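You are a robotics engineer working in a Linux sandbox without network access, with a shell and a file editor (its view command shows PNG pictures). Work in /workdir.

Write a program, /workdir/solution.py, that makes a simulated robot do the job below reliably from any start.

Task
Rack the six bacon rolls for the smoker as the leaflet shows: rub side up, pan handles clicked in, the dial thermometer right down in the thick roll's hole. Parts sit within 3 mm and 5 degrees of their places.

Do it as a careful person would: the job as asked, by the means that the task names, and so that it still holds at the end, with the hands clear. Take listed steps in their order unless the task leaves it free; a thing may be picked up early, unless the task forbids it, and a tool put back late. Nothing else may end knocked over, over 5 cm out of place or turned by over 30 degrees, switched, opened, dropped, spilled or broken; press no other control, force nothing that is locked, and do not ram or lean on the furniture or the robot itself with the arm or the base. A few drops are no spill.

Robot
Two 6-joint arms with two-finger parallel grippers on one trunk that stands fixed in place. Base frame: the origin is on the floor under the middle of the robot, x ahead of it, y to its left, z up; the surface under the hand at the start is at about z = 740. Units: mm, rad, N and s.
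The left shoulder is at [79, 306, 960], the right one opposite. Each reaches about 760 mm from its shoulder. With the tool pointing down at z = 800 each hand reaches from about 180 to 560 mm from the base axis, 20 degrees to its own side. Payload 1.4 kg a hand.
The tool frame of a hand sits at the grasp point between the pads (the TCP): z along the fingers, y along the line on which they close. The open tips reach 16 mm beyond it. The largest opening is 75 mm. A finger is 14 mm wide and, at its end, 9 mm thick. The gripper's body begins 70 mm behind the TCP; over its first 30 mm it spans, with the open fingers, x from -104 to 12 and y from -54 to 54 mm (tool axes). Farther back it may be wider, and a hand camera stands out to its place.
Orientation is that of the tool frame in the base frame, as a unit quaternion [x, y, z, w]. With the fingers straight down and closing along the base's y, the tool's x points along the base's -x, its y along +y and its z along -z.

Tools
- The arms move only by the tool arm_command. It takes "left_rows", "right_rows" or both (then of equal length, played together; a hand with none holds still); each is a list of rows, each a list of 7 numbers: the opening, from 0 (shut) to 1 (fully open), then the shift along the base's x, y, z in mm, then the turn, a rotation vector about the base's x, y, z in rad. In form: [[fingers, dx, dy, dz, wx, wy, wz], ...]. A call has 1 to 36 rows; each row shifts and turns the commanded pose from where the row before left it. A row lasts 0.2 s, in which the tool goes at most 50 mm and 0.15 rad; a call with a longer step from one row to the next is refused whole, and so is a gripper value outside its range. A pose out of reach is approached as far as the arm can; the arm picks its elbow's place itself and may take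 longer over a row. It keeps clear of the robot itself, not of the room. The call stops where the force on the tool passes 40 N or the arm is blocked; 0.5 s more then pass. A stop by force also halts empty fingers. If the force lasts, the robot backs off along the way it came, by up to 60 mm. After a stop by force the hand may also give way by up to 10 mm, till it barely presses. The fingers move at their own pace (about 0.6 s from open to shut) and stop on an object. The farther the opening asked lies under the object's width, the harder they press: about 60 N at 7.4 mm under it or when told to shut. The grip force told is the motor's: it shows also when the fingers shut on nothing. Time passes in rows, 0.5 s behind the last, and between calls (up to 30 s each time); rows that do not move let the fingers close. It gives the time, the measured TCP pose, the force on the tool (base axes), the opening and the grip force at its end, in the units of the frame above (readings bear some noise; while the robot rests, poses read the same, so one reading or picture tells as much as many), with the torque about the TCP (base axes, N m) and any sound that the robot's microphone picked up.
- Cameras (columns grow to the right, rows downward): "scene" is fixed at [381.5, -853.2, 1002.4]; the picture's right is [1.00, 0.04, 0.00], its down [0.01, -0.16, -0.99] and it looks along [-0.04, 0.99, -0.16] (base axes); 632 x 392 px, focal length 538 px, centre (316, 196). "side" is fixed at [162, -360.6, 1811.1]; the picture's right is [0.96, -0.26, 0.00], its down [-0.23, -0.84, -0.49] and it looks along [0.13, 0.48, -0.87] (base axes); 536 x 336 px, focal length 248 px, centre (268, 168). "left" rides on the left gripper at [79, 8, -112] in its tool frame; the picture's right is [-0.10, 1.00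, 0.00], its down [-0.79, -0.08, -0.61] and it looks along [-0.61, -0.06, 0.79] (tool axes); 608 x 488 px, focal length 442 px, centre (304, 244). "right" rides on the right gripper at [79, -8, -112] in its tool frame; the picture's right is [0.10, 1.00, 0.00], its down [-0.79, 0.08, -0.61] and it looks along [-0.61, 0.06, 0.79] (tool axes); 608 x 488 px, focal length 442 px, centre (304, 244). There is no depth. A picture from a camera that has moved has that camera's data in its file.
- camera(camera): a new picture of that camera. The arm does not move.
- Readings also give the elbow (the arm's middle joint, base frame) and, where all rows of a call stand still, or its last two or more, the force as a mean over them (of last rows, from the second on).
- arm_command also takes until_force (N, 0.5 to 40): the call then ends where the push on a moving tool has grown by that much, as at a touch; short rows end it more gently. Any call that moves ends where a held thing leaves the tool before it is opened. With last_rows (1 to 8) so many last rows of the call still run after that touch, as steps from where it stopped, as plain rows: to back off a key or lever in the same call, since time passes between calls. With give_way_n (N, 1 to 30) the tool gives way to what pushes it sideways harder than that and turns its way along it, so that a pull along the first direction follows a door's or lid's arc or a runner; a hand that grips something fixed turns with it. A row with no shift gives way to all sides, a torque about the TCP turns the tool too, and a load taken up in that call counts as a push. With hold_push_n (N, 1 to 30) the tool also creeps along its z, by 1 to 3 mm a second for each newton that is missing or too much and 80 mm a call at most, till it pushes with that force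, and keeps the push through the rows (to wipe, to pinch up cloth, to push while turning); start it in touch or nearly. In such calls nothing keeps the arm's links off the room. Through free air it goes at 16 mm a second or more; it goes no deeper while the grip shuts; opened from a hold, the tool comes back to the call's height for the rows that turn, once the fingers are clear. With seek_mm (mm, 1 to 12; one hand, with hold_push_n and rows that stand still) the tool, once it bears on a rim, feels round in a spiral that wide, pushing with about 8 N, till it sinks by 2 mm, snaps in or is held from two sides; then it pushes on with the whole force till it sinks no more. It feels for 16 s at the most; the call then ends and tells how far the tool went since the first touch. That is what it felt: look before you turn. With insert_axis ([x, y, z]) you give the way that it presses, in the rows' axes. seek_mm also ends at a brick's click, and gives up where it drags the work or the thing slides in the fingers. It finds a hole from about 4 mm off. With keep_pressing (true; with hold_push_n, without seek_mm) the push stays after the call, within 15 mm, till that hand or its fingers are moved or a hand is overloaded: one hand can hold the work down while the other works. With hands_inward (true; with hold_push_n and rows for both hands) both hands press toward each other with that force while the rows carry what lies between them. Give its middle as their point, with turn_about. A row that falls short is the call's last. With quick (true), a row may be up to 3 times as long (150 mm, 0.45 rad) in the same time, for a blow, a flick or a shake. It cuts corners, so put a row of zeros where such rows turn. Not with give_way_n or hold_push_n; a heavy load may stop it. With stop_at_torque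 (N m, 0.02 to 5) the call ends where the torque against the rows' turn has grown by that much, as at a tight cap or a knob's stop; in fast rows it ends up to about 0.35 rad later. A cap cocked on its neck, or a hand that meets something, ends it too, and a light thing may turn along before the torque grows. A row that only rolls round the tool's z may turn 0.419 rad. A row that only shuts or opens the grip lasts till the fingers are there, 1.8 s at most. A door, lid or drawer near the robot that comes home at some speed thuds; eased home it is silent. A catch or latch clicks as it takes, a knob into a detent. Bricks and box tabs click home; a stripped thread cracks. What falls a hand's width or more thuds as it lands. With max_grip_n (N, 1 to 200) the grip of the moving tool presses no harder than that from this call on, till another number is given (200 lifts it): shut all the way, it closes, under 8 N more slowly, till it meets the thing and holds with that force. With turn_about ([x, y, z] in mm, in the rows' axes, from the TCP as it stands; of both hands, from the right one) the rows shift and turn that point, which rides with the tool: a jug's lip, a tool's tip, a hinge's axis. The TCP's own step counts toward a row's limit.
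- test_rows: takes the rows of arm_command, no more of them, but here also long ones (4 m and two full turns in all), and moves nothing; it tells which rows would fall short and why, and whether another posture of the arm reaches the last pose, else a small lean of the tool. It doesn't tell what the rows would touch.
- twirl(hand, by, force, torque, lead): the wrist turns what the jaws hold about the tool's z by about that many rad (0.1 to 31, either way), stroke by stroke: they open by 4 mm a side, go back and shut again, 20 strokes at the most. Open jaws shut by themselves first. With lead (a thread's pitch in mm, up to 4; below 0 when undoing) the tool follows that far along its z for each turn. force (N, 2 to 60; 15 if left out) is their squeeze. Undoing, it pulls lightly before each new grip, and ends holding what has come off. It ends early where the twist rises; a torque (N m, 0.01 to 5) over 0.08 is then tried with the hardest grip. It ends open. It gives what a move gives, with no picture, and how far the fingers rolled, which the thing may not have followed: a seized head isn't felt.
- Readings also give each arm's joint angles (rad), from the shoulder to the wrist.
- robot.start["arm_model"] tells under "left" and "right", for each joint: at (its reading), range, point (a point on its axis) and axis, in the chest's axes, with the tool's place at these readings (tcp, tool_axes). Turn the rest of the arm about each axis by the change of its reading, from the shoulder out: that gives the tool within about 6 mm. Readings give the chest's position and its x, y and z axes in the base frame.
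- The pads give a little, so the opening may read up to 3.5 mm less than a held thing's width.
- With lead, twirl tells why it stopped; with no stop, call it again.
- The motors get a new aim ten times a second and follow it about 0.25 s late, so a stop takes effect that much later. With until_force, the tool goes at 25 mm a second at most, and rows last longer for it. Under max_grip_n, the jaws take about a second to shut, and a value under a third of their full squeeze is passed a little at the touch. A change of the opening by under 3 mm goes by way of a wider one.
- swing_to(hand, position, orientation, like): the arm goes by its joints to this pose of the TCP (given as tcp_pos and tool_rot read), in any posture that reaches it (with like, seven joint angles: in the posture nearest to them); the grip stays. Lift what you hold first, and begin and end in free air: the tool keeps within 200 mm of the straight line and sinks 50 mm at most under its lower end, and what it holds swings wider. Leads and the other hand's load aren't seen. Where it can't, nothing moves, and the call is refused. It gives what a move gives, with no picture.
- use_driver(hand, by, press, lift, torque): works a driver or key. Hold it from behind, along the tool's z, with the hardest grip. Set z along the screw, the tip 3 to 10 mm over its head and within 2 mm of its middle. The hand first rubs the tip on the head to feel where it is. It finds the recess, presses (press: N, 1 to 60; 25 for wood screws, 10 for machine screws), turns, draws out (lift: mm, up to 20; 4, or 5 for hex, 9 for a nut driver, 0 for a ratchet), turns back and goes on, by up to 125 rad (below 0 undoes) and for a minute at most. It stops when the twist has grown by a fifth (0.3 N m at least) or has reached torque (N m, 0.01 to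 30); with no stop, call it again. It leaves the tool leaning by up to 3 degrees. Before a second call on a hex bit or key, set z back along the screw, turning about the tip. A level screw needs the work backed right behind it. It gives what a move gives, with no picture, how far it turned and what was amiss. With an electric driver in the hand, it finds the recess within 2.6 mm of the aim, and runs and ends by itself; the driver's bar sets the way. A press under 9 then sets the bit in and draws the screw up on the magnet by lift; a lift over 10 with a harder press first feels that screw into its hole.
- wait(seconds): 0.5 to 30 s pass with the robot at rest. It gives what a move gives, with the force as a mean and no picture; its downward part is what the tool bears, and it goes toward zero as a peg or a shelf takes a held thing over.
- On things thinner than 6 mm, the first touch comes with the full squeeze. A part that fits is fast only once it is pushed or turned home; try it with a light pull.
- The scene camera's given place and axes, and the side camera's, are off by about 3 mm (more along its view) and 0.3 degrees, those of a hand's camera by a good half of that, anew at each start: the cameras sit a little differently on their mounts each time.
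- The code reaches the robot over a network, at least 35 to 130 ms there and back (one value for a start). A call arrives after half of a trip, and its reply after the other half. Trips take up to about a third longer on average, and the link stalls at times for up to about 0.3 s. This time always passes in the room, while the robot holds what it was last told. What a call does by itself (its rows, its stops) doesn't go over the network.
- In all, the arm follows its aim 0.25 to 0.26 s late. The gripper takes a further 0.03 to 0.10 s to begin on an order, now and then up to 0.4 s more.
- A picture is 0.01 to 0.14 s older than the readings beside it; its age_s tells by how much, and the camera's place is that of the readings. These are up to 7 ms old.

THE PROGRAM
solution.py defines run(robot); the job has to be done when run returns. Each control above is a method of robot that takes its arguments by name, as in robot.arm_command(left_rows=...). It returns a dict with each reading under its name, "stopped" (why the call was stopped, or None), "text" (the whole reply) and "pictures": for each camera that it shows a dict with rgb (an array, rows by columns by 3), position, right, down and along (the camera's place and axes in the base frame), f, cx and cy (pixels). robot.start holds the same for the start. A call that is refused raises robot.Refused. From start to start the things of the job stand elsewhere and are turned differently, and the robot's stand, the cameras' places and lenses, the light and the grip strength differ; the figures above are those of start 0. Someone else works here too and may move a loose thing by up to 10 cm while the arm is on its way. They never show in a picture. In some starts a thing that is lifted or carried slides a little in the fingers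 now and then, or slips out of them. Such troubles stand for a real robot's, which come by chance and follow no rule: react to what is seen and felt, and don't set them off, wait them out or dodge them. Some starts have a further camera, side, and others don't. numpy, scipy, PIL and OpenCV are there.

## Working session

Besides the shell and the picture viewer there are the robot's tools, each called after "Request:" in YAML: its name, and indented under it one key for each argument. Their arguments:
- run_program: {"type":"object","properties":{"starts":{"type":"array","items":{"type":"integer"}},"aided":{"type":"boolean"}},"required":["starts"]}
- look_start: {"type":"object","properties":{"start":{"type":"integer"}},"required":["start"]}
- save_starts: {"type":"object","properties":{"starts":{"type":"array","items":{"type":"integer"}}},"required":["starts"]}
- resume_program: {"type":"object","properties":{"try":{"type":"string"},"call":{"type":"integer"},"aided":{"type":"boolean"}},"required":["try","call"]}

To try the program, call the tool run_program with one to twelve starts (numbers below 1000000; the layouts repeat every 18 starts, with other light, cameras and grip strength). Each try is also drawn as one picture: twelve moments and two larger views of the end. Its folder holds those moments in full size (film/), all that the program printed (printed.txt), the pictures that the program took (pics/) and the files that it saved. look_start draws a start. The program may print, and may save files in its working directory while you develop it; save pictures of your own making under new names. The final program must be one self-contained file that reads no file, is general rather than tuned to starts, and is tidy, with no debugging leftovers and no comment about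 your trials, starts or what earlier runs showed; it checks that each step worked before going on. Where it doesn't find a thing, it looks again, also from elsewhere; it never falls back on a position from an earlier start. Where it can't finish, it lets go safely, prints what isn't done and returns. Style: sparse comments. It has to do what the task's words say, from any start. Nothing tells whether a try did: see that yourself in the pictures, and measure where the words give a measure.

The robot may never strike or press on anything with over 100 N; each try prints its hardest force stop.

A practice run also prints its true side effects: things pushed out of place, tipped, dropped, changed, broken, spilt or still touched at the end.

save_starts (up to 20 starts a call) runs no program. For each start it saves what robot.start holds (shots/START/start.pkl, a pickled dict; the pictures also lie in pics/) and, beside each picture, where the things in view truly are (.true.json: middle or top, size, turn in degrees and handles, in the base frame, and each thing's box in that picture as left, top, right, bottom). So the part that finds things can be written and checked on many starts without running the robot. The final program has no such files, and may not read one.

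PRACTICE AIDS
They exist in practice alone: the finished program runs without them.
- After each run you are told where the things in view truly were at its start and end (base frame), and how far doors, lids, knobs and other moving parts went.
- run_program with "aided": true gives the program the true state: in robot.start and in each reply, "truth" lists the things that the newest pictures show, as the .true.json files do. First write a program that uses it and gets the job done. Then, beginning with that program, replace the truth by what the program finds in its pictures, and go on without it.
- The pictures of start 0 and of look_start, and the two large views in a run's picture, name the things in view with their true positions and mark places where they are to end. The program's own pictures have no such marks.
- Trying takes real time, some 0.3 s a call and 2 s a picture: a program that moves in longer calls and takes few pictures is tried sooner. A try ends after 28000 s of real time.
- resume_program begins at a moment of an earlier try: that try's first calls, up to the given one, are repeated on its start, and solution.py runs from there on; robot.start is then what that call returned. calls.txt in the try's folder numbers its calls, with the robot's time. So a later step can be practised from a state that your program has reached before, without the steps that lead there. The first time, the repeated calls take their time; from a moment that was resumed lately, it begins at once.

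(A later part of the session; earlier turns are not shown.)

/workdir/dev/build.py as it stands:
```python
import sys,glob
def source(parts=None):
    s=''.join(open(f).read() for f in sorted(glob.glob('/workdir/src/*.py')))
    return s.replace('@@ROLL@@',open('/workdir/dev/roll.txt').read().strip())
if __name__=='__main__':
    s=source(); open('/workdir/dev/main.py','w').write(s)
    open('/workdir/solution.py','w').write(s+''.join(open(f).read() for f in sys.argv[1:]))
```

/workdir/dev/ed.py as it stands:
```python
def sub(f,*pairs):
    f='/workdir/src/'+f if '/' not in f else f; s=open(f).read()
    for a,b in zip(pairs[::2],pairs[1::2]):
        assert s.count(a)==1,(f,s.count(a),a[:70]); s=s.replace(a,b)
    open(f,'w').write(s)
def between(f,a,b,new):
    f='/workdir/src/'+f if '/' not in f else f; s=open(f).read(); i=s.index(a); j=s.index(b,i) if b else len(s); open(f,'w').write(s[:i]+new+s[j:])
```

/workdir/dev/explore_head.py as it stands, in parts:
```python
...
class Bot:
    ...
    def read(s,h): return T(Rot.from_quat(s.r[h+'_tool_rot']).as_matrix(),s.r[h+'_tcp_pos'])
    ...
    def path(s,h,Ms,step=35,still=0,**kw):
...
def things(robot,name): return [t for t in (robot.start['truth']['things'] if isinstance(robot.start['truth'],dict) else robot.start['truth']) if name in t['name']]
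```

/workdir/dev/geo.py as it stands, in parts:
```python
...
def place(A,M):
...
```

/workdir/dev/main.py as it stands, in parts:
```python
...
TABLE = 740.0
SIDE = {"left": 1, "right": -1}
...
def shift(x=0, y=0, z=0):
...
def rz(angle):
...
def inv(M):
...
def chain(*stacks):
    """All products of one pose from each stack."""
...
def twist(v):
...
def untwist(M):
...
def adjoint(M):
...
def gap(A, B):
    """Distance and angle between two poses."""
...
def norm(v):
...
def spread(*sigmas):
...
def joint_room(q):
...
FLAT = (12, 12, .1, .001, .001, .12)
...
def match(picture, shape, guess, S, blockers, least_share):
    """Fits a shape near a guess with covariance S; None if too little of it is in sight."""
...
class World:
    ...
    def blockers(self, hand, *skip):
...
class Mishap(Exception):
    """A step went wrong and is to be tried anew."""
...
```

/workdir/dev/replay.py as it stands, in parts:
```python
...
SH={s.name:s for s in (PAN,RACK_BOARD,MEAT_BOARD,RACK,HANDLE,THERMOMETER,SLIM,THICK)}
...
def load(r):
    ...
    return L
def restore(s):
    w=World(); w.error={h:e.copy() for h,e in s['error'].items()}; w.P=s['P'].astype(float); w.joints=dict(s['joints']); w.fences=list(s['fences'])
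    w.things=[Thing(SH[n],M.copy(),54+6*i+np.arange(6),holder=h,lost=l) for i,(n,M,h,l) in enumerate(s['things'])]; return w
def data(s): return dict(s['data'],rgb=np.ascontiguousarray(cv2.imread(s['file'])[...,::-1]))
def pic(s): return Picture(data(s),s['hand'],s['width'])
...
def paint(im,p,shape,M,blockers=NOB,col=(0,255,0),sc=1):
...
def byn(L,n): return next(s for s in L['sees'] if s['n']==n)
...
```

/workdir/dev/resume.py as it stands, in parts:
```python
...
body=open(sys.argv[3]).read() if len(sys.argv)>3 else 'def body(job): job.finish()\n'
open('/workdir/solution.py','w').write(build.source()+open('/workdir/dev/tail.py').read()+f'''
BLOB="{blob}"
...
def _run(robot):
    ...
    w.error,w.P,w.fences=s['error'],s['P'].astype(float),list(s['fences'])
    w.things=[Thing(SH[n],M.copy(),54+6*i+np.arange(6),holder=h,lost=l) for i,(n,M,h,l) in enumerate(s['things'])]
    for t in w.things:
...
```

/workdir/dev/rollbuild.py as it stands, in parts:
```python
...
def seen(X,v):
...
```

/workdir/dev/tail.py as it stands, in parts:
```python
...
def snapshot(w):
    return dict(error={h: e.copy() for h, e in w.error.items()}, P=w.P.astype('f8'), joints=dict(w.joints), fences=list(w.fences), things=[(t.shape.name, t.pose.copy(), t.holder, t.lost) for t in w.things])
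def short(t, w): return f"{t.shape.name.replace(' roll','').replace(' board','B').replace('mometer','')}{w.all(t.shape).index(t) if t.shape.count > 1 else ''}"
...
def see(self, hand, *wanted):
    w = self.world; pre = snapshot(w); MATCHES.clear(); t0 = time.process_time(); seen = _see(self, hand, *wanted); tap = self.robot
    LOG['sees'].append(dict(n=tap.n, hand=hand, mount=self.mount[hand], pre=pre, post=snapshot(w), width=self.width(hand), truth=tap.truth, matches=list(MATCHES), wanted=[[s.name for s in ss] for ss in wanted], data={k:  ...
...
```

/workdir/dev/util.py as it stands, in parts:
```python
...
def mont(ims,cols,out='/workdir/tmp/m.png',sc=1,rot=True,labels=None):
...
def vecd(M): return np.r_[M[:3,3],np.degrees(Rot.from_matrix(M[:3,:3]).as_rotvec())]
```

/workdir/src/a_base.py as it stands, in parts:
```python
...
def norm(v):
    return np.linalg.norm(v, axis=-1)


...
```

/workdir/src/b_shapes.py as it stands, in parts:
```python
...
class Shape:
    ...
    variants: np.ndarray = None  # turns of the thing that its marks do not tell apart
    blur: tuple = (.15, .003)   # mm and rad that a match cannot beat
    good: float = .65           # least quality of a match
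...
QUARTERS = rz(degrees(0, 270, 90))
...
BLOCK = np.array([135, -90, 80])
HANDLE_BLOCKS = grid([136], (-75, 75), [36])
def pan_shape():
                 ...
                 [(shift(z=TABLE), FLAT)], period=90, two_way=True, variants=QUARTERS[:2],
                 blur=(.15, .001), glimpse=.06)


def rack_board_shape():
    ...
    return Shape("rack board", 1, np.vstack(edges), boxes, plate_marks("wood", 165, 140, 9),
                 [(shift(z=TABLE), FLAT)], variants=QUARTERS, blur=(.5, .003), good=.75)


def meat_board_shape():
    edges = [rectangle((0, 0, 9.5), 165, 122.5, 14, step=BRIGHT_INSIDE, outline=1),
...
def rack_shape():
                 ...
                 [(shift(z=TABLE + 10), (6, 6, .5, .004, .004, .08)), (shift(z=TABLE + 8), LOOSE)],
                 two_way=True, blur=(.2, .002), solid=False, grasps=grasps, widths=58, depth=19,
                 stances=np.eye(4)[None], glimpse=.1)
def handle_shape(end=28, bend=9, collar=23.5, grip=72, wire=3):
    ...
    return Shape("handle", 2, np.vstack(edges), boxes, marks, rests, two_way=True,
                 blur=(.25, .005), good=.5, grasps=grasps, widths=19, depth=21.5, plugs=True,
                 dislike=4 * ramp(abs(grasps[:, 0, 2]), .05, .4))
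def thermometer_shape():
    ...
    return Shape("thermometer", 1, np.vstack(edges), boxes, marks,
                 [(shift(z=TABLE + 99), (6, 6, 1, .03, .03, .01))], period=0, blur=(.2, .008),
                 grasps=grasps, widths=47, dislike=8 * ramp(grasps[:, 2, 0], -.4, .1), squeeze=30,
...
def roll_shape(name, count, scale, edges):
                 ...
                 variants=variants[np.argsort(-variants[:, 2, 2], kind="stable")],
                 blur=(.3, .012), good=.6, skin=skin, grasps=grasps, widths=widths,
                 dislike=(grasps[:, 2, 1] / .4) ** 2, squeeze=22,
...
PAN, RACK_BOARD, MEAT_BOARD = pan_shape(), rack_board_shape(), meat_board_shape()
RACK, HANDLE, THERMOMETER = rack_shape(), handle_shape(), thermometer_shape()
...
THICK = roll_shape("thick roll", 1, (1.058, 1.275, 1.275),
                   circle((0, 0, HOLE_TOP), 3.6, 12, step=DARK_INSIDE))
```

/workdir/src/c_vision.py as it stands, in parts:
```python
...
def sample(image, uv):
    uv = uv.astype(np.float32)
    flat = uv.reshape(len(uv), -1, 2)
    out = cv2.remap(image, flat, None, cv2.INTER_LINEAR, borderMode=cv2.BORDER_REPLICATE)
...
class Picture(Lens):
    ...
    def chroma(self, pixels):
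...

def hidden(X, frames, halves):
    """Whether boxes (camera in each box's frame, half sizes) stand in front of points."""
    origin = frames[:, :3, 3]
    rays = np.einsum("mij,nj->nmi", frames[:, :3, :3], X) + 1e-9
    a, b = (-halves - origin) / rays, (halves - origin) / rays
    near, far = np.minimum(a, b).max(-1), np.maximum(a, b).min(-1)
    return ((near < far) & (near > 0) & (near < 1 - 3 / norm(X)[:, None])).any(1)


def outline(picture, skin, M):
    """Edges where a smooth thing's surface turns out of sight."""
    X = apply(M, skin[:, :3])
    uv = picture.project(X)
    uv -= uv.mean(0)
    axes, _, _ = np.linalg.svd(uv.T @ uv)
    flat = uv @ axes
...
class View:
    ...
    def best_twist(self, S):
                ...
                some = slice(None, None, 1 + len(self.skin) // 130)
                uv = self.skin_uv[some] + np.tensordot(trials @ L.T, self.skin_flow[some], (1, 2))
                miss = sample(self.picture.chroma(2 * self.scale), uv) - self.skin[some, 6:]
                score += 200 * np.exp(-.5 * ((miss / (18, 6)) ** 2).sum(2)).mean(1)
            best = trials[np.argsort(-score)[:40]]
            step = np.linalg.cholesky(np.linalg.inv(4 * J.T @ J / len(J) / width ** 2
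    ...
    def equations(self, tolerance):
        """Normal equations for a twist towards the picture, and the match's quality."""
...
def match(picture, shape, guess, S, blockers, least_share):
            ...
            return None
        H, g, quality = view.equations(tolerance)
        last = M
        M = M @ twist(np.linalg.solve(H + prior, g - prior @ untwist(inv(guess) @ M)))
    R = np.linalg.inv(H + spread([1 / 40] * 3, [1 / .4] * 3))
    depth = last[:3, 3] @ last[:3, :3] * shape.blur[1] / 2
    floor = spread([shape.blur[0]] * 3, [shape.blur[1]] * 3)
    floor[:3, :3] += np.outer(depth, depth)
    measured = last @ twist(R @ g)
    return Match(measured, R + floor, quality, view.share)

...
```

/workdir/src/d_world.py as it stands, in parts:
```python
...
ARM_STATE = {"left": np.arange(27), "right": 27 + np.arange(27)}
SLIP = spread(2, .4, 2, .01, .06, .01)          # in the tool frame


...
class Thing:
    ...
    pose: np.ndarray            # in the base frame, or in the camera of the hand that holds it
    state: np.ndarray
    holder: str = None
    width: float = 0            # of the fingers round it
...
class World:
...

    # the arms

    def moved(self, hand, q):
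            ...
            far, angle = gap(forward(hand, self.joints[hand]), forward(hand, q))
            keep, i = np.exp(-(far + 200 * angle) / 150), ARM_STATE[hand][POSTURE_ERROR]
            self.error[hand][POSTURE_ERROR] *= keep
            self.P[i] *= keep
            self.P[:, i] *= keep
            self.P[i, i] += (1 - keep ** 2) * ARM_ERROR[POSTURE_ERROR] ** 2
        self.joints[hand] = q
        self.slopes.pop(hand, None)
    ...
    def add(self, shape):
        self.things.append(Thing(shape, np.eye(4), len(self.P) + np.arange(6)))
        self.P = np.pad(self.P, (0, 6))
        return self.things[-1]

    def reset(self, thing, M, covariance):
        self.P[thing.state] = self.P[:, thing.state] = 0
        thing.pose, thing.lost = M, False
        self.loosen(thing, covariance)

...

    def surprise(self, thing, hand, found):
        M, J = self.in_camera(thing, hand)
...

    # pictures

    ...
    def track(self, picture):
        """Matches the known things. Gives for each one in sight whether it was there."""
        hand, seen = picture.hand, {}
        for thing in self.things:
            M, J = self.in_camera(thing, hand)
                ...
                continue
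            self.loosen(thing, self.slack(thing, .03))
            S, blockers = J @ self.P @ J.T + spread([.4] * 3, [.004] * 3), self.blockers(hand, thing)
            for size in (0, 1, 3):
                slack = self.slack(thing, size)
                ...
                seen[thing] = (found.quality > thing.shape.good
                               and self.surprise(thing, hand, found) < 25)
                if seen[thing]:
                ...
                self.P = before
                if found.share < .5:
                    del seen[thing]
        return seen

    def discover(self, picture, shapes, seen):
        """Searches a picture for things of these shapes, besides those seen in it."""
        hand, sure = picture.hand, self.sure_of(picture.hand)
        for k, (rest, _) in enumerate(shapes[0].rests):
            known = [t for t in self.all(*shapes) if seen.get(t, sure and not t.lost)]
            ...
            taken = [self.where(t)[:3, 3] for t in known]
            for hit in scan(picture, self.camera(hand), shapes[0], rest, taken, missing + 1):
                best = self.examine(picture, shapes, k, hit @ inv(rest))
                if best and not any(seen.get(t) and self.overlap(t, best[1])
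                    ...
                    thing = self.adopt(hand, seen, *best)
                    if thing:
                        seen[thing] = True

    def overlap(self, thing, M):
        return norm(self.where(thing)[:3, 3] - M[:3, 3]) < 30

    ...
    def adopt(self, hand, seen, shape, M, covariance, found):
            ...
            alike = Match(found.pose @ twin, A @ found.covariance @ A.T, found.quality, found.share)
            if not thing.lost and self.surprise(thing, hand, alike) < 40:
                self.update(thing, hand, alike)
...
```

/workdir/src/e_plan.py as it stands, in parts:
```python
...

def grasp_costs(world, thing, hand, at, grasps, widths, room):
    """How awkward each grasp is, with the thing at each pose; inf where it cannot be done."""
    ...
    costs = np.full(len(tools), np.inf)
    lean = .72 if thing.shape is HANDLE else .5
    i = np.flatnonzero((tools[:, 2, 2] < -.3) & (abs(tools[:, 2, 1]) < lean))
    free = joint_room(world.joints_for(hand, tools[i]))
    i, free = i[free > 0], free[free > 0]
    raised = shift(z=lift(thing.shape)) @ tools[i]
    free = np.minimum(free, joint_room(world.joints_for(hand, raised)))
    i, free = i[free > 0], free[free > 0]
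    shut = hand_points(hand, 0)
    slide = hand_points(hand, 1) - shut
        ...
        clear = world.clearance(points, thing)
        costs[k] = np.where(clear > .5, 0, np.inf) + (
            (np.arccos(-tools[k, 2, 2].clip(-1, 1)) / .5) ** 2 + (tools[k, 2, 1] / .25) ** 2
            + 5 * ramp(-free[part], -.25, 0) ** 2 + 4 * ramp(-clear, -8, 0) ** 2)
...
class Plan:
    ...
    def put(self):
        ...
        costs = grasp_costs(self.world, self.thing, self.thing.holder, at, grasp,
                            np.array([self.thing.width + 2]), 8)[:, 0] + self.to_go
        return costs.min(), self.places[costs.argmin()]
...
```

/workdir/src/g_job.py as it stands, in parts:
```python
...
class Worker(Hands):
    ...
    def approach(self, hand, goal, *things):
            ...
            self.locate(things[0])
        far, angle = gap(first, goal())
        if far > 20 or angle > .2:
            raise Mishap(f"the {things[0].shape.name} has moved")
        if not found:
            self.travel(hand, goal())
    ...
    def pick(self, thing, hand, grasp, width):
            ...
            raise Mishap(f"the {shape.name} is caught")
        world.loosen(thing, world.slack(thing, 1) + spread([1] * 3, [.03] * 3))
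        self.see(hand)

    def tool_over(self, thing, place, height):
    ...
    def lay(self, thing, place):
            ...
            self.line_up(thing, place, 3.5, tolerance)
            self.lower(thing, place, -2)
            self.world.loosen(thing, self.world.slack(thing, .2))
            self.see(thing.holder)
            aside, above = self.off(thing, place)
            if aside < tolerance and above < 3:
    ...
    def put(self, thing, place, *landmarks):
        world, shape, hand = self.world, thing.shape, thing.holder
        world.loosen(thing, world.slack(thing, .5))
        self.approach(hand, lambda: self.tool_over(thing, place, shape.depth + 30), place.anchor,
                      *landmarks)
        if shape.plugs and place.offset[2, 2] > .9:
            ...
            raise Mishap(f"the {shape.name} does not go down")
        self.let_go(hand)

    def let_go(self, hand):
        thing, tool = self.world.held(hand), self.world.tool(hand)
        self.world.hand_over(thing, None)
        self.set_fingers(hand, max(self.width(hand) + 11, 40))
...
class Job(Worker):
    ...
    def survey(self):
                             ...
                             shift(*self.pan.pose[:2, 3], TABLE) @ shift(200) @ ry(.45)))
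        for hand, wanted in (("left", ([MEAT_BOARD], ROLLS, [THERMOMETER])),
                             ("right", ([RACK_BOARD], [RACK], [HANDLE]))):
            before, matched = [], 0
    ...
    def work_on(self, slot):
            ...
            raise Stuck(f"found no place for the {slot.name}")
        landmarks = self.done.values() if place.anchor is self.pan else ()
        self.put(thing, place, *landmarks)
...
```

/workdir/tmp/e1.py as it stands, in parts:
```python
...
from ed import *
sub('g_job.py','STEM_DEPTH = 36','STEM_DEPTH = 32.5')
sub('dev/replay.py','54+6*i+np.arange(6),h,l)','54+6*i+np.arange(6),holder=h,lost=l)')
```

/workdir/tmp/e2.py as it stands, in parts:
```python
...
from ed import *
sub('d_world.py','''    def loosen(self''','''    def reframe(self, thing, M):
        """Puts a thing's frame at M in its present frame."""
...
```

```bash
cd /workdir && python - <<'E'
import sys; sys.path.insert(0,'dev')
from ed import *
# ---- matches carry a lasting bias
sub('b_shapes.py','blur: tuple = (.15, .003)   # mm and rad that a match cannot beat','blur: tuple = (.15, .003, .002)  # mm, rad and share of the distance that a match is off',
'blur=(.15, .001)','blur=(.15, .001, .001)','blur=(.5, .003), good=.75)\n\n\ndef meat','blur=(.5, .003, .002), good=.75)\n\n\ndef meat',
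'blur=(.5, .003), good=.75)\n\n\ndef rack_shape','blur=(.5, .003, .002), good=.75)\n\n\ndef rack_shape',
'blur=(.2, .002)','blur=(.2, .003, .003)','blur=(.25, .005)','blur=(.25, .008, .005)','blur=(.2, .008)','blur=(.2, .008, .004)','blur=(.3, .012)','blur=(.3, .012, .013)')
sub('c_vision.py','depth = last[:3, 3] @ last[:3, :3] * shape.blur[1] / 2','depth = last[:3, 3] @ last[:3, :3] * shape.blur[2]',
'''    measured = last @ twist(R @ g)
    return Match(measured, R + floor, quality, view.share)''','''    return Match(last @ twist(R @ g), R + floor, quality, view.share)''')
sub('d_world.py','''    state: np.ndarray
    holder''','''    state: np.ndarray           # where its pose, and the bias of its matches, are in the filter
    bias_state: np.ndarray
    bias: np.ndarray = 0
    eye: np.ndarray = 0         # from where it was last seen, in its own frame
    holder''',
'''        self.things.append(Thing(shape, np.eye(4), len(self.P) + np.arange(6)))
        self.P = np.pad(self.P, (0, 6))
''','''        self.things.append(Thing(shape, np.eye(4), *(len(self.P) + np.arange(12).reshape(2, 6))))
        self.P = np.pad(self.P, (0, 12))
''',
'''        self.P[thing.state] = self.P[:, thing.state] = 0
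        thing.pose, thing.lost = M, False
''','''        self.fade(thing.state, 0, 0)
        self.fade(thing.bias_state, 0, 1)
        thing.pose, thing.bias, thing.lost = M, np.zeros(6), False
''',
'''            keep, i = np.exp(-(far + 200 * angle) / 150), ARM_STATE[hand][POSTURE_ERROR]
            self.error[hand][POSTURE_ERROR] *= keep
            self.P[i] *= keep
            self.P[:, i] *= keep
            self.P[i, i] += (1 - keep ** 2) * ARM_ERROR[POSTURE_ERROR] ** 2
''','''            keep = np.exp(-(far + 200 * angle) / 150)
            self.error[hand][POSTURE_ERROR] *= keep
            self.fade(ARM_STATE[hand][POSTURE_ERROR], keep, ARM_ERROR[POSTURE_ERROR])
''',
'''    # the arms
''','''    def fade(self, i, keep, sigma):
        self.P[i] *= keep
        self.P[:, i] *= keep
        self.P[i, i] += (1 - keep ** 2) * sigma ** 2

    def correct(self, step):
        for hand in SIDE:
            self.error[hand] += step[ARM_STATE[hand]]
        for thing in self.things:
            thing.pose = thing.pose @ twist(step[thing.state])
            thing.bias = thing.bias + step[thing.bias_state]

    def measure(self, model):
        """Takes in a measurement; model() gives its miss, slopes and covariance."""
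        total = np.zeros(len(self.P))
        for _ in range(2):
            miss, J, R = model()
            K = np.linalg.solve(J @ self.P @ J.T + R, J @ self.P).T
            step = K @ (miss + J @ total) - total
            total += step
            self.correct(step)
        self.P -= K @ J @ self.P
        self.P = (self.P + self.P.T) / 2

    def surprise(self, miss, J, R):
        return miss @ np.linalg.solve(J @ self.P @ J.T + R, miss)

    # the arms
''')
between('d_world.py','    def surprise(self, thing, hand, found):','    # pictures','''    def compare(self, thing, hand, found):
        """A match's miss, slopes and noise. Most of its error lasts while the view does."""
        M, J = self.in_camera(thing, hand)
        size = np.repeat([1, 50], 3)
        values, axes = np.linalg.eigh(found.covariance * np.outer(size, size))
        J[:, thing.bias_state] = L = axes * np.sqrt(2 * values) @ axes.T / size[:, None]
        return untwist(inv(M) @ found.pose) - L @ thing.bias, J, found.covariance / 2

    def update(self, thing, hand, found):
        self.measure(lambda: self.compare(thing, hand, found))

    def new_view(self, thing, M):
        eye = inv(M)[:3, 3]
        keep = np.exp(-2 * norm(eye - thing.eye) / norm(eye))
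        thing.eye, thing.bias = eye, keep * thing.bias
        self.fade(thing.bias_state, keep, 1)

    def rests(self, thing, anchor, height):
        """Takes in that a thing rests at this height in the anchor's frame, if that can be so."""
        def model():
            hand = thing.holder or "left"
            (A, JA), (B, JB) = self.in_camera(anchor, hand), self.in_camera(thing, hand)
            M = inv(A) @ B
            J = M[2, :3] @ (JB - adjoint(inv(M)) @ JA)[:3]
            return np.array([height - M[2, 3]]), J[None], spread(.4)

        if self.surprise(*model()) < 12:
            self.measure(model)

''')
sub('d_world.py','''            self.loosen(thing, self.slack(thing, .03))
''','''            self.loosen(thing, self.slack(thing, .03))
            self.new_view(thing, M)
''','and self.surprise(thing, hand, found) < 25)','and self.surprise(*self.compare(thing, hand, found)) < 20)',
'if not thing.lost and self.surprise(thing, hand, alike) < 40:','if not thing.lost and self.surprise(*self.compare(thing, hand, alike)) < 40:',
'''        hand, seen = picture.hand, {}
''','''        hand, seen, gone = picture.hand, {}, []
''','''                if found.share < .5:
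                    del seen[thing]
        return seen
''','''                if found.share < .5:
                    del seen[thing]
                elif size == 3 and found.quality < .6 * thing.shape.good and not thing.holder:
                    gone.append(thing)
        for thing in gone:
            thing.lost = thing.shape.grasps is not None and any(seen.values())
        return seen
''',
'''            for hit in scan(picture, self.camera(hand), shapes[0], rest, taken, missing + 1):
''','''            for hit in self.hints(shapes[0]) + scan(picture, self.camera(hand), shapes[0], rest,
                                                    taken, missing + 1):
''',
'''    def overlap(self''','''    def hints(self, shape):
        """Where a board would be if the things that stand upright were in its blocks."""
        if shape is RACK_BOARD:
            spots = [chain(t.pose, QUARTERS[1::2], pose(p=-HANDLE_BLOCKS)) for t in self.all(HANDLE)]
        elif shape is MEAT_BOARD:
            spots = [chain(pose(p=t.pose[:3, 3]), QUARTERS, shift(*-BLOCK))
                     for t in self.all(THERMOMETER)]
        else:
            return []
        return [shift(*M[:2, 3], TABLE) @ rz(np.arctan2(M[1, 0], M[0, 0]))
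                for group in spots[:1] for M in group]

    def overlap(self''',
'''                    if thing:
                        seen[thing] = True
''','''                    if thing:
                        seen[thing] = True
                        if sum(not t.lost for t in self.all(*shapes)) == sum(s.count for s in shapes) and sure:
                            return
''')
# ---- planning margins
sub('e_plan.py','def grasp_costs(world, thing, hand, at, grasps, widths, room):','def grasp_costs(world, thing, hand, at, grasps, widths, room, leeway=0):',
'''    lean = .72 if thing.shape is HANDLE else .5
    i = np.flatnonzero((tools[:, 2, 2] < -.3) & (abs(tools[:, 2, 1]) < lean))
    free = joint_room(world.joints_for(hand, tools[i]))
    i, free = i[free > 0], free[free > 0]
    raised = shift(z=lift(thing.shape)) @ tools[i]
    free = np.minimum(free, joint_room(world.joints_for(hand, raised)))
    i, free = i[free > 0], free[free > 0]
''','''    lean = (.72 if thing.shape is HANDLE else .55) + .1 * leeway
    i = np.flatnonzero((tools[:, 2, 2] < .1 * leeway - .3) & (abs(tools[:, 2, 1]) < lean))
    free = np.ones(len(i))
    for height in (0, lift(thing.shape)):
        free = np.minimum(free, joint_room(world.joints_for(hand, shift(z=height) @ tools[i])))
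        i, free = i[free > -.05 * leeway], free[free > -.05 * leeway]
''','np.where(clear > .5, 0, np.inf)','np.where(clear > .5 - 3.5 * leeway, 0, np.inf)','(tools[k, 2, 1] / .25) ** 2','(tools[k, 2, 1] / .2) ** 2',
'np.array([self.thing.width + 2]), 8)','np.array([self.thing.width + 2]), 8, leeway=1)')
sub('g_job.py','''        world.loosen(thing, world.slack(thing, 1) + spread([1] * 3, [.03] * 3))
        self.see(hand)
''','''        A = adjoint(inv(world.in_tool(thing)))
        world.loosen(thing, A @ CLOSING @ A.T)
        self.see(hand)
''','''        world.loosen(thing, world.slack(thing, .5))
        self.approach(''','''        world.loosen(thing, world.slack(thing, .15))
        self.approach(''',
'''            self.lower(thing, place, -2)
            self.world.loosen(thing, self.world.slack(thing, .2))
            self.see(thing.holder)
''','''            touching = self.lower(thing, place, -4) > -2.5
            self.world.loosen(thing, self.world.slack(thing, .15))
            self.see(thing.holder)
            if touching and place.final:
                self.world.rests(thing, place.anchor, place.offset[2, 3])
''','''        self.let_go(hand)

''','''        self.let_go(hand)
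        if place.final and not shape.plugs:
            world.rests(thing, place.anchor, place.offset[2, 3])

''','''        self.approach(hand, lambda: self.tool_over(thing, place, shape.depth + 30), place.anchor,
                      *landmarks)''','''        self.approach(hand, lambda: self.tool_over(thing, place, shape.depth + 30), place.anchor,
                      *landmarks)''',
'landmarks = self.done.values() if place.anchor is self.pan else ()','''landmarks = [t for t in self.world.things if t is not thing and not t.lost
                     and (t in self.done.values()) == (place.anchor is self.pan)]
        if place.anchor.shape is THICK:
            landmarks = []''',
'''        for hand, wanted in (("left", ([MEAT_BOARD], ROLLS, [THERMOMETER])),
                             ("right", ([RACK_BOARD], [RACK], [HANDLE]))):''','''        for hand, wanted in (("left", (ROLLS, [THERMOMETER], [MEAT_BOARD])),
                             ("right", ([RACK], [HANDLE], [RACK_BOARD]))):''',
'''        far, angle = gap(first, goal())
''','''        far, angle = gap(first, goal())
        if any(t.lost for t in self.world.things) and not self.world.held(hand):
            raise Mishap("something has moved")
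''')
sub('d_world.py','SLIP = spread(2, .4, 2, .01, .06, .01)          # in the tool frame','''SLIP = spread(2, .4, 2, .01, .06, .01)          # in the tool frame
CLOSING = spread(.6, 1.5, .6, .04, .015, .04)''')
sub('/workdir/dev/tail.py',"things=[(t.shape.name, t.pose.copy(), t.holder, t.lost) for t in w.things])","things=[(t.shape.name, t.pose.copy(), t.holder, t.lost) for t in w.things], extra=[(t.bias, t.eye, t.width) for t in w.things])","P=w.P.astype('f8')","P=w.P.astype('f4')",
"pre = snapshot(w); MATCHES","pre = snapshot(w); MATCHES")
for f in ('/workdir/dev/resume.py','/workdir/dev/replay.py'):
    s=open(f).read()
    s=s.replace("Thing(SH[n],M.copy(),54+6*i+np.arange(6),holder=h,lost=l) for i,(n,M,h,l) in enumerate(s['things'])]","Thing(SH[n],M.copy(),*(54+12*i+np.arange(12).reshape(2,6)),*s['extra'][i][:2],holder=h,lost=l) for i,(n,M,h,l) in enumerate(s['things'])]")
    if 'replay' in f: s=s.replace("def restore(s):\n","""def restore(s):
    if 'extra' not in s:
        n=len(s['things']); i=np.r_[np.arange(54),(54+12*np.arange(n)[:,None]+np.arange(6)).ravel()]; P=np.eye(54+12*n); P[np.ix_(i,i)]=s['P']; s=dict(s,P=P,extra=[(np.zeros(6),0,0)]*n)
""")
    open(f,'w').write(s)
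E
python - <<'E'
import sys; sys.path.insert(0,'/workdir/dev')
from replay import *
for r,shape in (('016_start3',RACK_BOARD),('016_start13',MEAT_BOARD)):
    L=load(r)
    for s in L['sees']:
        if not any(shape.name in w for w in s['wanted']): continue
        w=restore(s['post']); p=pic(s); t0=time.time(); w.discover(p,[shape],{}); b=w.all(shape)
        print(r,s['n'],b and vecd(b[0].pose),f'{time.time()-t0:.1f}')
        if s['n']>30: break
E
```

```text
016_start3 21 [] 0.4
016_start3 23 [ 323.87 -264.7   740.      0.      0.      0.18] 0.9
016_start3 25 [] 0.7
016_start3 27 [] 0.3
016_start3 29 [ 324.99 -268.9   740.     -0.01    0.      0.56] 0.6
016_start3 31 [] 0.8
016_start13 10 [] 0.4
016_start13 12 [] 0.4
016_start13 14 [] 0.2
016_start13 16 [] 0.1
016_start13 18 [] 0.3
016_start13 20 [] 0.2
016_start13 23 [] 0.2
016_start13 25 [654.35 321.98 740.     0.     0.   -87.7 ] 0.4
016_start13 27 [] 0.2
016_start13 29 [435.63 275.38 740.     0.     0.     1.03] 0.2
016_start13 31 [] 0.2
```

```bash
cd /workdir && cat > tmp/b1.py <<'E'
import sys; sys.path.insert(0,'/workdir/dev')
from replay import *
L=load('016_start13'); ims=[]
for n in (10,12,14,25):
    s=byn(L,n); w=restore(s['post']); p=pic(s); im=cv2.imread(s['file'])
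    for h in w.hints(MEAT_BOARD):
        g=inv(w.camera('left'))@h; m=match(p,MEAT_BOARD,g,spread(FLAT),w.blockers('left'),.1)
        print(n,vecd(h).round(),m and (round(m.quality,2),round(m.share,2),vecd(w.camera('left')@m.pose).round()))
        if m and abs(h[1,0])<.2 and h[0,0]>0: paint(im,p,MEAT_BOARD,m.pose,w.blockers('left')); paint(im,p,MEAT_BOARD,g,w.blockers('left'),(255,0,0))
    ims.append(im)
mont(ims,2,sc=1)
E
python tmp/b1.py
```

```text
12 [432. 277. 740.   0.   0.   0.] (np.float64(0.98), np.float64(0.48), array([433., 271., 737.,   1.,  -0.,   1.]))
12 [477.  52. 740.   0.   0.  90.] (np.float64(0.74), np.float64(0.37), array([486.,  45., 731.,   1.,  -0.,  91.]))
12 [702.  97. 740.   0.   0. 180.] (np.float64(0.51), np.float64(0.61), array([ 711.,   96.,  734.,    1.,    0., -178.]))
12 [657. 322. 740.  -0.  -0. -90.] (np.float64(0.32), np.float64(0.68), array([660., 320., 739.,   1.,   0., -90.]))
14 [437. 276. 740.   0.   0.   0.] (np.float64(0.68), np.float64(0.28), array([437., 275., 743.,   0.,   0.,   0.]))
14 [482.  51. 740.   0.   0.  90.] None
14 [707.  96. 740.   0.   0. 180.] None
14 [662. 321. 740.  -0.  -0. -90.] None
25 [435. 274. 740.   0.   0.   0.] (np.float64(0.89), np.float64(0.32), array([436., 273., 736.,  -0.,   1.,   1.]))
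25 [480.  49. 740.   0.   0.  90.] (np.float64(0.44), np.float64(0.55), array([484.,  49., 735.,   0.,   0.,  91.]))
25 [705.  94. 740.   0.   0. 180.] (np.float64(0.4), np.float64(0.7), array([ 708.,   95.,  738.,    2.,    0., -180.]))
25 [660. 319. 740.  -0.  -0. -90.] (np.float64(0.84), np.float64(0.43), array([661., 321., 733.,  -1.,   0., -89.]))
```

```bash
cd /workdir && python - <<'E'
import sys; sys.path.insert(0,'dev')
from ed import *
between('c_vision.py','def hidden(','def outline(','''def hidden(X, frames, halves):
    """Whether boxes (camera in each box's frame, half sizes) stand in front of points."""
    out, limit = np.zeros(len(X), bool), 1 - 3 / norm(X)
    middles = inv(frames)[:, :3, 3]
    along = (middles @ X.T / (X * X).sum(1)).clip(0, 1)
    aside = (middles ** 2).sum(1)[:, None] - along * (2 * middles @ X.T - along * (X * X).sum(1))
    for k in np.flatnonzero(aside.min(1, initial=np.inf) < (halves ** 2).sum(1)):
        rays = frames[k, :3, :3] @ X.T + 1e-9
        a, b = ((s * halves[k] - frames[k, :3, 3])[:, None] / rays for s in (-1, 1))
        near, far = np.minimum(a, b).max(0), np.maximum(a, b).min(0)
        out |= (near < far) & (near > 0) & (near < limit)
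    return out


''')
sub('c_vision.py','''                miss = sample(self.picture.chroma(2 * self.scale), uv) - self.skin[some, 6:]
                score += 200 * np.exp(-.5 * ((miss / (18, 6)) ** 2).sum(2)).mean(1)
''','''                got, known = sample(self.picture.chroma(2 * self.scale), uv), self.skin[some, 6:]
                miss = sum(((got[..., c] - np.float32(known[:, c])) / noise) ** 2
                           for c, noise in enumerate((18, 6)))
                score += 200 * np.exp(-.5 * miss).mean(1)
''','''                uv = self.skin_uv[some] + np.tensordot(trials @ L.T, self.skin_flow[some], (1, 2))
''','''                uv = np.tensordot(np.float32(trials), np.float32(self.skin_flow[some] @ L), (1, 2))
                uv += np.float32(self.skin_uv[some])
''',
'''    uv = uv.astype(np.float32)
''','''    uv = np.ascontiguousarray(uv, np.float32)
''',
'''        H, g, quality = view.equations(tolerance)
''','''        H, g, quality = view.equations(tolerance)
        if tolerance < 2 and quality < shape.good / 2:
            return Match(M, S, quality, view.share)
''')
sub('a_base.py','''    return np.linalg.norm(v, axis=-1)''','''    return np.sqrt(np.einsum("...i,...i", v, v))''')
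E
python tmp/prof.py | cut -c1-130 | grep -v "^$"
```

```text
4
Mon Dec 21 10:17:10 2026    /tmp/p
         1659260 function calls (1649985 primitive calls) in 13.723 seconds
   Ordered by: cumulative time
   List reduced from 347 to 14 due to restriction <14>
   ncalls  tottime  percall  cumtime  percall filename:lineno(function)
        1    0.000    0.000   13.723   13.723 {built-in method builtins.exec}
        1    0.000    0.000   13.723   13.723 <string>:1(<module>)
        1    0.000    0.000   13.723   13.723 /workdir/tmp/prof.py:5(f)
        1    0.001    0.001   13.720   13.720 /workdir/dev/main.py:1015(discover)
        6    0.014    0.002   13.607    2.268 /workdir/dev/main.py:1055(examine)
      136    0.058    0.000   13.360    0.098 /workdir/dev/main.py:692(match)
      216    1.724    0.008    6.569    0.030 /workdir/dev/main.py:622(best_twist)
      914    0.240    0.000    5.350    0.006 /workdir/dev/main.py:561(__init__)
    11042    0.089    0.000    2.619    0.000 /workdir/dev/main.py:452(sample)
    11042    2.427    0.000    2.427    0.000 {remap}
      887    0.357    0.000    1.963    0.002 /workdir/dev/main.py:598(read_edges)
     1977    0.155    0.000    1.547    0.001 {built-in method builtins.sum}
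     1828    0.023    0.000    1.418    0.001 /workdir/dev/main.py:570(in_sight)
      914    0.349    0.000    1.199    0.001 /workdir/dev/main.py:542(outline)
```

```bash
cd /workdir && python dev/build.py dev/tail.py; (while true; do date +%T; top -bn1 | head -12 | tail -6; sleep 100; done > tmp/top.txt 2>&1 &) ; sleep 1
```

```text
(no output)
```

Request:
run_program:
  starts: [2,3,7,13,10,17]
  aided: true

```text
start 2: the program ran to its end; ended at 348 s after 219 calls; force stops 0; side effects: none; picture: runs/017_start2/film.png
truly, at the start (base frame, mm): blue drip pan middle [365.0, 42.0, 755.0], turned -90.0 degrees; wire cradle rack middle [278.0, -297.0, 763.0], turned -90.0 degrees; wire cradle rack middle [416.0, -296.0, 763.0], turned -90.0 degrees; slim bacon roll middle [265.0, 459.0, 768.0], turned -144.0 degrees; slim bacon roll middle [280.0, 342.0, 768.0], turned -93.0 degrees; slim bacon roll middle [283.0, 260.0, 768.0], turned -89.0 degrees; slim bacon roll middle [417.0, 261.0, 768.0], turned -92.0 degrees; slim bacon roll middle [419.0, 340.0, 768.0], turned -87.0 degrees; thick bacon roll middle [463.0, 483.0, 770.0], turned -174.0 degrees; dial meat thermometer middle [517.0, 253.0, 798.0], turned -90.0 degrees; red pan handle middle [512.0, -220.0, 795.0], turned 0.0 degrees; red pan handle middle [513.0, -370.0, 795.0], turned 0.0 degrees; rack board middle [376.0, -296.0, 758.0], turned -90.0 degrees; white meat board middle [382.0, 343.0, 780.0], turned -90.0 degrees
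truly, at the end (base frame, mm): blue drip pan middle [365.0, 42.0, 755.0], turned -90.0 degrees; wire cradle rack middle [425.0, 41.0, 757.0], turned -90.0 degrees; wire cradle rack middle [305.0, 43.0, 757.0], turned -90.0 degrees; slim bacon roll middle [425.0, 43.0, 776.0], turned -90.0 degrees; slim bacon roll middle [426.0, 121.0, 776.0], turned -90.0 degrees; slim bacon roll middle [426.0, -35.0, 776.0], turned -90.0 degrees; slim bacon roll middle [417.0, 261.0, 768.0], turned -92.0 degrees; slim bacon roll middle [307.0, -35.0, 776.0], turned -90.0 degrees; thick bacon roll middle [463.0, 483.0, 770.0], turned -174.0 degrees; dial meat thermometer middle [517.0, 253.0, 798.0], turned -90.0 degrees; red pan handle middle [512.0, -220.0, 795.0], turned 0.0 degrees; red pan handle middle [513.0, -370.0, 795.0], turned 0.0 degrees; white meat board middle [382.0, 343.0, 780.0], turned -90.0 degrees; rack board middle [376.0, -296.0, 758.0], turned -90.0 degrees
truly, parts that move: brown takeout box right front ear turns from 90 (shut) to 0 (open) degrees: -0 at the start, -0 to -0 on the way, -0 at the end; brown takeout box front wall turns from 90 (shut) to 0 (open) degrees: 0 at the start, 0 to 0 on the way, 0 at the end
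Stopped: found no way to bring the near right roll to its place. Not done: near right roll, near left roll, thick roll, thermometer, left handle, right handle

start 3: the program ran to its end; ended at 445 s after 352 calls; force stops 0; side effects: none; picture: runs/017_start3/film.png
truly, at the start (base frame, mm): blue drip pan middle [315.0, 42.0, 755.0], turned -90.0 degrees; wire cradle rack middle [230.0, -267.0, 763.0], turned -89.0 degrees; wire cradle rack middle [368.0, -265.0, 763.0], turned -89.0 degrees; slim bacon roll middle [229.0, 455.0, 768.0], turned -12.0 degrees; slim bacon roll middle [208.0, 348.0, 768.0], turned -95.0 degrees; slim bacon roll middle [208.0, 266.0, 768.0], turned -91.0 degrees; slim bacon roll middle [342.0, 262.0, 768.0], turned -94.0 degrees; slim bacon roll middle [347.0, 341.0, 768.0], turned -89.0 degrees; thick bacon roll middle [353.0, 423.0, 773.0], turned -93.0 degrees; dial meat thermometer middle [442.0, 250.0, 798.0], turned -92.0 degrees; red pan handle middle [463.0, -189.0, 795.0], turned 1.0 degrees; red pan handle middle [465.0, -339.0, 795.0], turned 1.0 degrees; rack board middle [328.0, -266.0, 758.0], turned -89.0 degrees; white meat board middle [310.0, 345.0, 780.0], turned -92.0 degrees
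truly, at the end (base frame, mm): blue drip pan middle [315.0, 42.0, 755.0], turned -90.0 degrees; wire cradle rack middle [230.0, -267.0, 763.0], turned -89.0 degrees; wire cradle rack middle [376.0, 43.0, 757.0], turned -90.0 degrees; slim bacon roll middle [229.0, 455.0, 768.0], turned -12.0 degrees; slim bacon roll middle [208.0, 348.0, 768.0], turned -95.0 degrees; slim bacon roll middle [208.0, 266.0, 768.0], turned -91.0 degrees; slim bacon roll middle [342.0, 262.0, 768.0], turned -94.0 degrees; slim bacon roll middle [347.0, 341.0, 768.0], turned -89.0 degrees; thick bacon roll middle [353.0, 423.0, 773.0], turned -93.0 degrees; dial meat thermometer middle [442.0, 250.0, 798.0], turned -92.0 degrees; red pan handle middle [463.0, -189.0, 795.0], turned 1.0 degrees; red pan handle middle [465.0, -339.0, 795.0], turned 1.0 degrees; white meat board middle [310.0, 345.0, 780.0], turned -92.0 degrees; rack board middle [328.0, -266.0, 758.0], turned -89.0 degrees
near rack: the rack has moved
near rack: missed the rack
near rack: missed the rack
near rack: missed the rack
near rack: missed the rack
near rack: missed the rack
near rack: missed the rack
near rack: missed the rack
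near rack: missed the rack
near rack: missed the rack
near rack: missed the rack
near rack: missed the rack
Stopped: too many tries at the near rack. Not done: near rack, far right roll, far middle roll, far left roll, near right roll, near left roll, thick roll, thermometer, left handle, right handle

start 7: the program ran to its end; ended at 1119 s after 718 calls; force stops 0; side effects: pan handle is still touched; picture: runs/017_start7/film.png
truly, at the start (base frame, mm): blue drip pan middle [365.0, -58.0, 755.0], turned -90.0 degrees; wire cradle rack middle [271.0, -401.0, 763.0], turned -90.0 degrees; wire cradle rack middle [409.0, -401.0, 763.0], turned -90.0 degrees; slim bacon roll middle [279.0, 406.0, 766.0], turned -179.0 degrees; slim bacon roll middle [262.0, 268.0, 768.0], turned -91.0 degrees; slim bacon roll middle [268.0, 186.0, 768.0], turned -87.0 degrees; slim bacon roll middle [402.0, 191.0, 768.0], turned -90.0 degrees; slim bacon roll middle [401.0, 270.0, 768.0], turned -85.0 degrees; thick bacon roll middle [401.0, 353.0, 773.0], turned -89.0 degrees; dial meat thermometer middle [502.0, 187.0, 798.0], turned -88.0 degrees; red pan handle middle [506.0, -327.0, 795.0], turned 0.0 degrees; red pan handle middle [505.0, -477.0, 795.0], turned 0.0 degrees; rack board middle [369.0, -401.0, 758.0], turned -90.0 degrees; white meat board middle [364.0, 272.0, 780.0], turned -88.0 degrees
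truly, at the end (base frame, mm): blue drip pan middle [365.0, -58.0, 755.0], turned -90.0 degrees; wire cradle rack middle [303.0, -60.0, 757.0], turned 91.0 degrees; wire cradle rack middle [425.0, -61.0, 757.0], turned -90.0 degrees; slim bacon roll middle [424.0, -58.0, 776.0], turned -91.0 degrees; slim bacon roll middle [422.0, 14.0, 776.0], turned -83.0 degrees; slim bacon roll middle [424.0, -138.0, 776.0], turned -90.0 degrees; slim bacon roll middle [301.0, 14.0, 776.0], turned -87.0 degrees; slim bacon roll middle [305.0, -137.0, 776.0], turned -90.0 degrees; thick bacon roll middle [303.0, -58.0, 781.0], turned -90.0 degrees; dial meat thermometer middle [301.0, -57.0, 810.0], turned 136.0 degrees; red pan handle middle [246.0, -447.0, 993.0], turned -59.0 degrees; red pan handle middle [505.0, -477.0, 795.0], turned 0.0 degrees; rack board middle [369.0, -401.0, 758.0], turned -90.0 degrees; white meat board middle [364.0, 272.0, 780.0], turned -88.0 degrees
truly, parts that move: brown takeout box right inner wall turns from 90 (shut) to 0 (open) degrees: 0 at the start, 0 to 0 on the way, 0 at the end; brown takeout box right front ear turns from 90 (shut) to 0 (open) degrees: -0 at the start, -0 to -0 on the way, -0 at the end
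near rack: the rack has moved
left handle: the handle does not go down
left handle: the handle does not go down
left handle: the handle does not go down
left handle: the handle does not go down
left handle: the handle does not go down
left handle: the handle does not go down
left handle: the handle does not go down
left handle: the handle does not go down
left handle: the handle does not go down
left handle: the handle does not go down
left handle: the handle does not go down
left handle: the handle does not go down
Stopped: too many tries at the left handle. Not done: left handle, right handle

start 13: the program ran to its end; ended at 990 s after 587 calls; force stops 0; side effects: none; picture: runs/017_start13/film.png
truly, at the start (base frame, mm): blue drip pan middle [415.0, -58.0, 755.0], turned -90.0 degrees; wire cradle rack middle [323.0, -377.0, 763.0], turned -89.0 degrees; wire cradle rack middle [461.0, -375.0, 763.0], turned -89.0 degrees; slim bacon roll middle [345.0, 360.0, 768.0], turned -34.0 degrees; slim bacon roll middle [322.0, 266.0, 768.0], turned -94.0 degrees; slim bacon roll middle [324.0, 184.0, 768.0], turned -90.0 degrees; slim bacon roll middle [458.0, 183.0, 768.0], turned -93.0 degrees; slim bacon roll middle [461.0, 262.0, 768.0], turned -88.0 degrees; thick bacon roll middle [488.0, 369.0, 773.0], turned -101.0 degrees; dial meat thermometer middle [558.0, 174.0, 798.0], turned -91.0 degrees; red pan handle middle [556.0, -299.0, 795.0], turned 1.0 degrees; red pan handle middle [558.0, -449.0, 795.0], turned 1.0 degrees; white meat board middle [424.0, 265.0, 780.0], turned -91.0 degrees; rack board middle [421.0, -376.0, 758.0], turned -89.0 degrees
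truly, at the end (base frame, mm): blue drip pan middle [415.0, -58.0, 755.0], turned -90.0 degrees; wire cradle rack middle [357.0, -62.0, 757.0], turned -90.0 degrees; wire cradle rack middle [475.0, -60.0, 757.0], turned -90.0 degrees; slim bacon roll middle [356.0, -140.0, 776.0], turned -91.0 degrees; slim bacon roll middle [478.0, 19.0, 776.0], turned -91.0 degrees; slim bacon roll middle [475.0, -135.0, 776.0], turned -90.0 degrees; slim bacon roll middle [359.0, 15.0, 776.0], turned -90.0 degrees; slim bacon roll middle [479.0, -57.0, 776.0], turned -92.0 degrees; thick bacon roll middle [355.0, -59.0, 781.0], turned -90.0 degrees; dial meat thermometer middle [355.0, -58.0, 810.0], turned -61.0 degrees; red pan handle middle [415.0, 81.0, 789.0], turned 91.0 degrees; red pan handle middle [416.0, -197.0, 789.0], turned -91.0 degrees; rack board middle [421.0, -376.0, 758.0], turned -89.0 degrees; white meat board middle [424.0, 265.0, 780.0], turned -91.0 degrees; smoker lid middle [11.0, 749.0, 872.0], turned to -0.0 degrees (shut 0.0, open 102.0)
truly, parts that move: smoker lid turns from 0 (shut) to 102 (open) degrees: -0 at the start, -0 to -0 on the way, -0 at the end; brown takeout box right front ear turns from 90 (shut) to 0 (open) degrees: -0 at the start, -0 to -0 on the way, -0 at the end; brown takeout box right outer wall turns from 90 (shut) to 0 (open) degrees: 0 at the start, 0 to 0 on the way, 0 at the end; brown takeout box front wall turns from 90 (shut) to 0 (open) degrees: 0 at the start, 0 to 0 on the way, 0 at the end; brown takeout box left front ear turns from 90 (shut) to 0 (open) degrees: -0 at the start, -0 to -0 on the way, -0 at the end; brown takeout box left inner wall turns from 90 (shut) to 0 (open) degrees: 0 at the start,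 0 to 0 on the way, 0 at the end; brown takeout box left outer wall turns from 90 (shut) to 0 (open) degrees: 0 at the start, 0 to 0 on the way, 0 at the end
near rack: the rack slipped out

start 10: the program ran to its end; ended at 542 s after 357 calls; force stops 0; side effects: none; picture: runs/017_start10/film.png
truly, at the start (base frame, mm): blue drip pan middle [365.0, 42.0, 755.0], turned -90.0 degrees; wire cradle rack middle [272.0, -282.0, 763.0], turned -87.0 degrees; wire cradle rack middle [410.0, -275.0, 763.0], turned -87.0 degrees; slim bacon roll middle [272.0, 446.0, 768.0], turned -91.0 degrees; slim bacon roll middle [266.0, 365.0, 768.0], turned -96.0 degrees; slim bacon roll middle [264.0, 283.0, 768.0], turned -92.0 degrees; slim bacon roll middle [397.0, 274.0, 768.0], turned -95.0 degrees; slim bacon roll middle [404.0, 353.0, 768.0], turned -90.0 degrees; thick bacon roll middle [441.0, 513.0, 763.0], turned -107.0 degrees; dial meat thermometer middle [497.0, 261.0, 798.0], turned -93.0 degrees; red pan handle middle [502.0, -196.0, 795.0], turned 3.0 degrees; red pan handle middle [509.0, -346.0, 795.0], turned 3.0 degrees; rack board middle [370.0, -277.0, 758.0], turned -87.0 degrees; white meat board middle [367.0, 358.0, 780.0], turned -93.0 degrees
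truly, at the end (base frame, mm): blue drip pan middle [365.0, 42.0, 755.0], turned -90.0 degrees; wire cradle rack middle [426.0, 42.0, 757.0], turned -90.0 degrees; wire cradle rack middle [305.0, 41.0, 757.0], turned -90.0 degrees; slim bacon roll middle [424.0, 44.0, 776.0], turned -90.0 degrees; slim bacon roll middle [425.0, 121.0, 776.0], turned -90.0 degrees; slim bacon roll middle [427.0, -35.0, 776.0], turned -90.0 degrees; slim bacon roll middle [305.0, 121.0, 776.0], turned -90.0 degrees; slim bacon roll middle [305.0, -36.0, 776.0], turned -90.0 degrees; thick bacon roll middle [306.0, 43.0, 781.0], turned -91.0 degrees; dial meat thermometer middle [305.0, 44.0, 810.0], turned -33.0 degrees; red pan handle middle [365.0, -97.0, 789.0], turned -90.0 degrees; red pan handle middle [365.0, 181.0, 789.0], turned 90.0 degrees; white meat board middle [367.0, 358.0, 780.0], turned -93.0 degrees; rack board middle [370.0, -277.0, 758.0], turned -87.0 degrees

start 17: the program ran to its end; ended at 222 s after 136 calls; force stops 0; side effects: none; picture: runs/017_start17/film.png
truly, at the start (base frame, mm): blue drip pan middle [415.0, -8.0, 755.0], turned -90.0 degrees; wire cradle rack middle [329.0, -322.0, 763.0], turned -87.0 degrees; wire cradle rack middle [467.0, -315.0, 763.0], turned -87.0 degrees; slim bacon roll middle [359.0, 409.0, 768.0], turned -6.0 degrees; slim bacon roll middle [315.0, 304.0, 768.0], turned -98.0 degrees; slim bacon roll middle [311.0, 222.0, 768.0], turned -94.0 degrees; slim bacon roll middle [445.0, 211.0, 768.0], turned -97.0 degrees; slim bacon roll middle [453.0, 290.0, 768.0], turned -92.0 degrees; thick bacon roll middle [507.0, 400.0, 773.0], turned -166.0 degrees; dial meat thermometer middle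 [544.0, 195.0, 798.0], turned -95.0 degrees; red pan handle middle [560.0, -236.0, 795.0], turned 3.0 degrees; red pan handle middle [566.0, -386.0, 795.0], turned 3.0 degrees; white meat board middle [417.0, 296.0, 780.0], turned -95.0 degrees; rack board middle [427.0, -317.0, 758.0], turned -87.0 degrees
truly, at the end (base frame, mm): blue drip pan middle [415.0, -8.0, 755.0], turned -90.0 degrees; wire cradle rack middle [474.0, -9.0, 757.0], turned 90.0 degrees; wire cradle rack middle [354.0, -9.0, 757.0], turned -90.0 degrees; slim bacon roll middle [479.0, -85.0, 776.0], turned -90.0 degrees; slim bacon roll middle [315.0, 304.0, 768.0], turned -98.0 degrees; slim bacon roll middle [311.0, 222.0, 768.0], turned -94.0 degrees; slim bacon roll middle [445.0, 211.0, 768.0], turned -97.0 degrees; slim bacon roll middle [453.0, 290.0, 768.0], turned -92.0 degrees; thick bacon roll middle [507.0, 400.0, 773.0], turned -166.0 degrees; dial meat thermometer middle [544.0, 195.0, 798.0], turned -95.0 degrees; red pan handle middle [560.0, -236.0, 795.0], turned 3.0 degrees; red pan handle middle [566.0, -386.0, 795.0], turned 3.0 degrees; white meat board middle [417.0, 296.0, 780.0], turned -95.0 degrees; rack board middle [427.0, -317.0, 758.0], turned -87.0 degrees
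Stopped: found no way to bring the far right roll to its place. Not done: far right roll, far middle roll, far left roll, near right roll, near left roll, thick roll, thermometer, left handle, right handle
```

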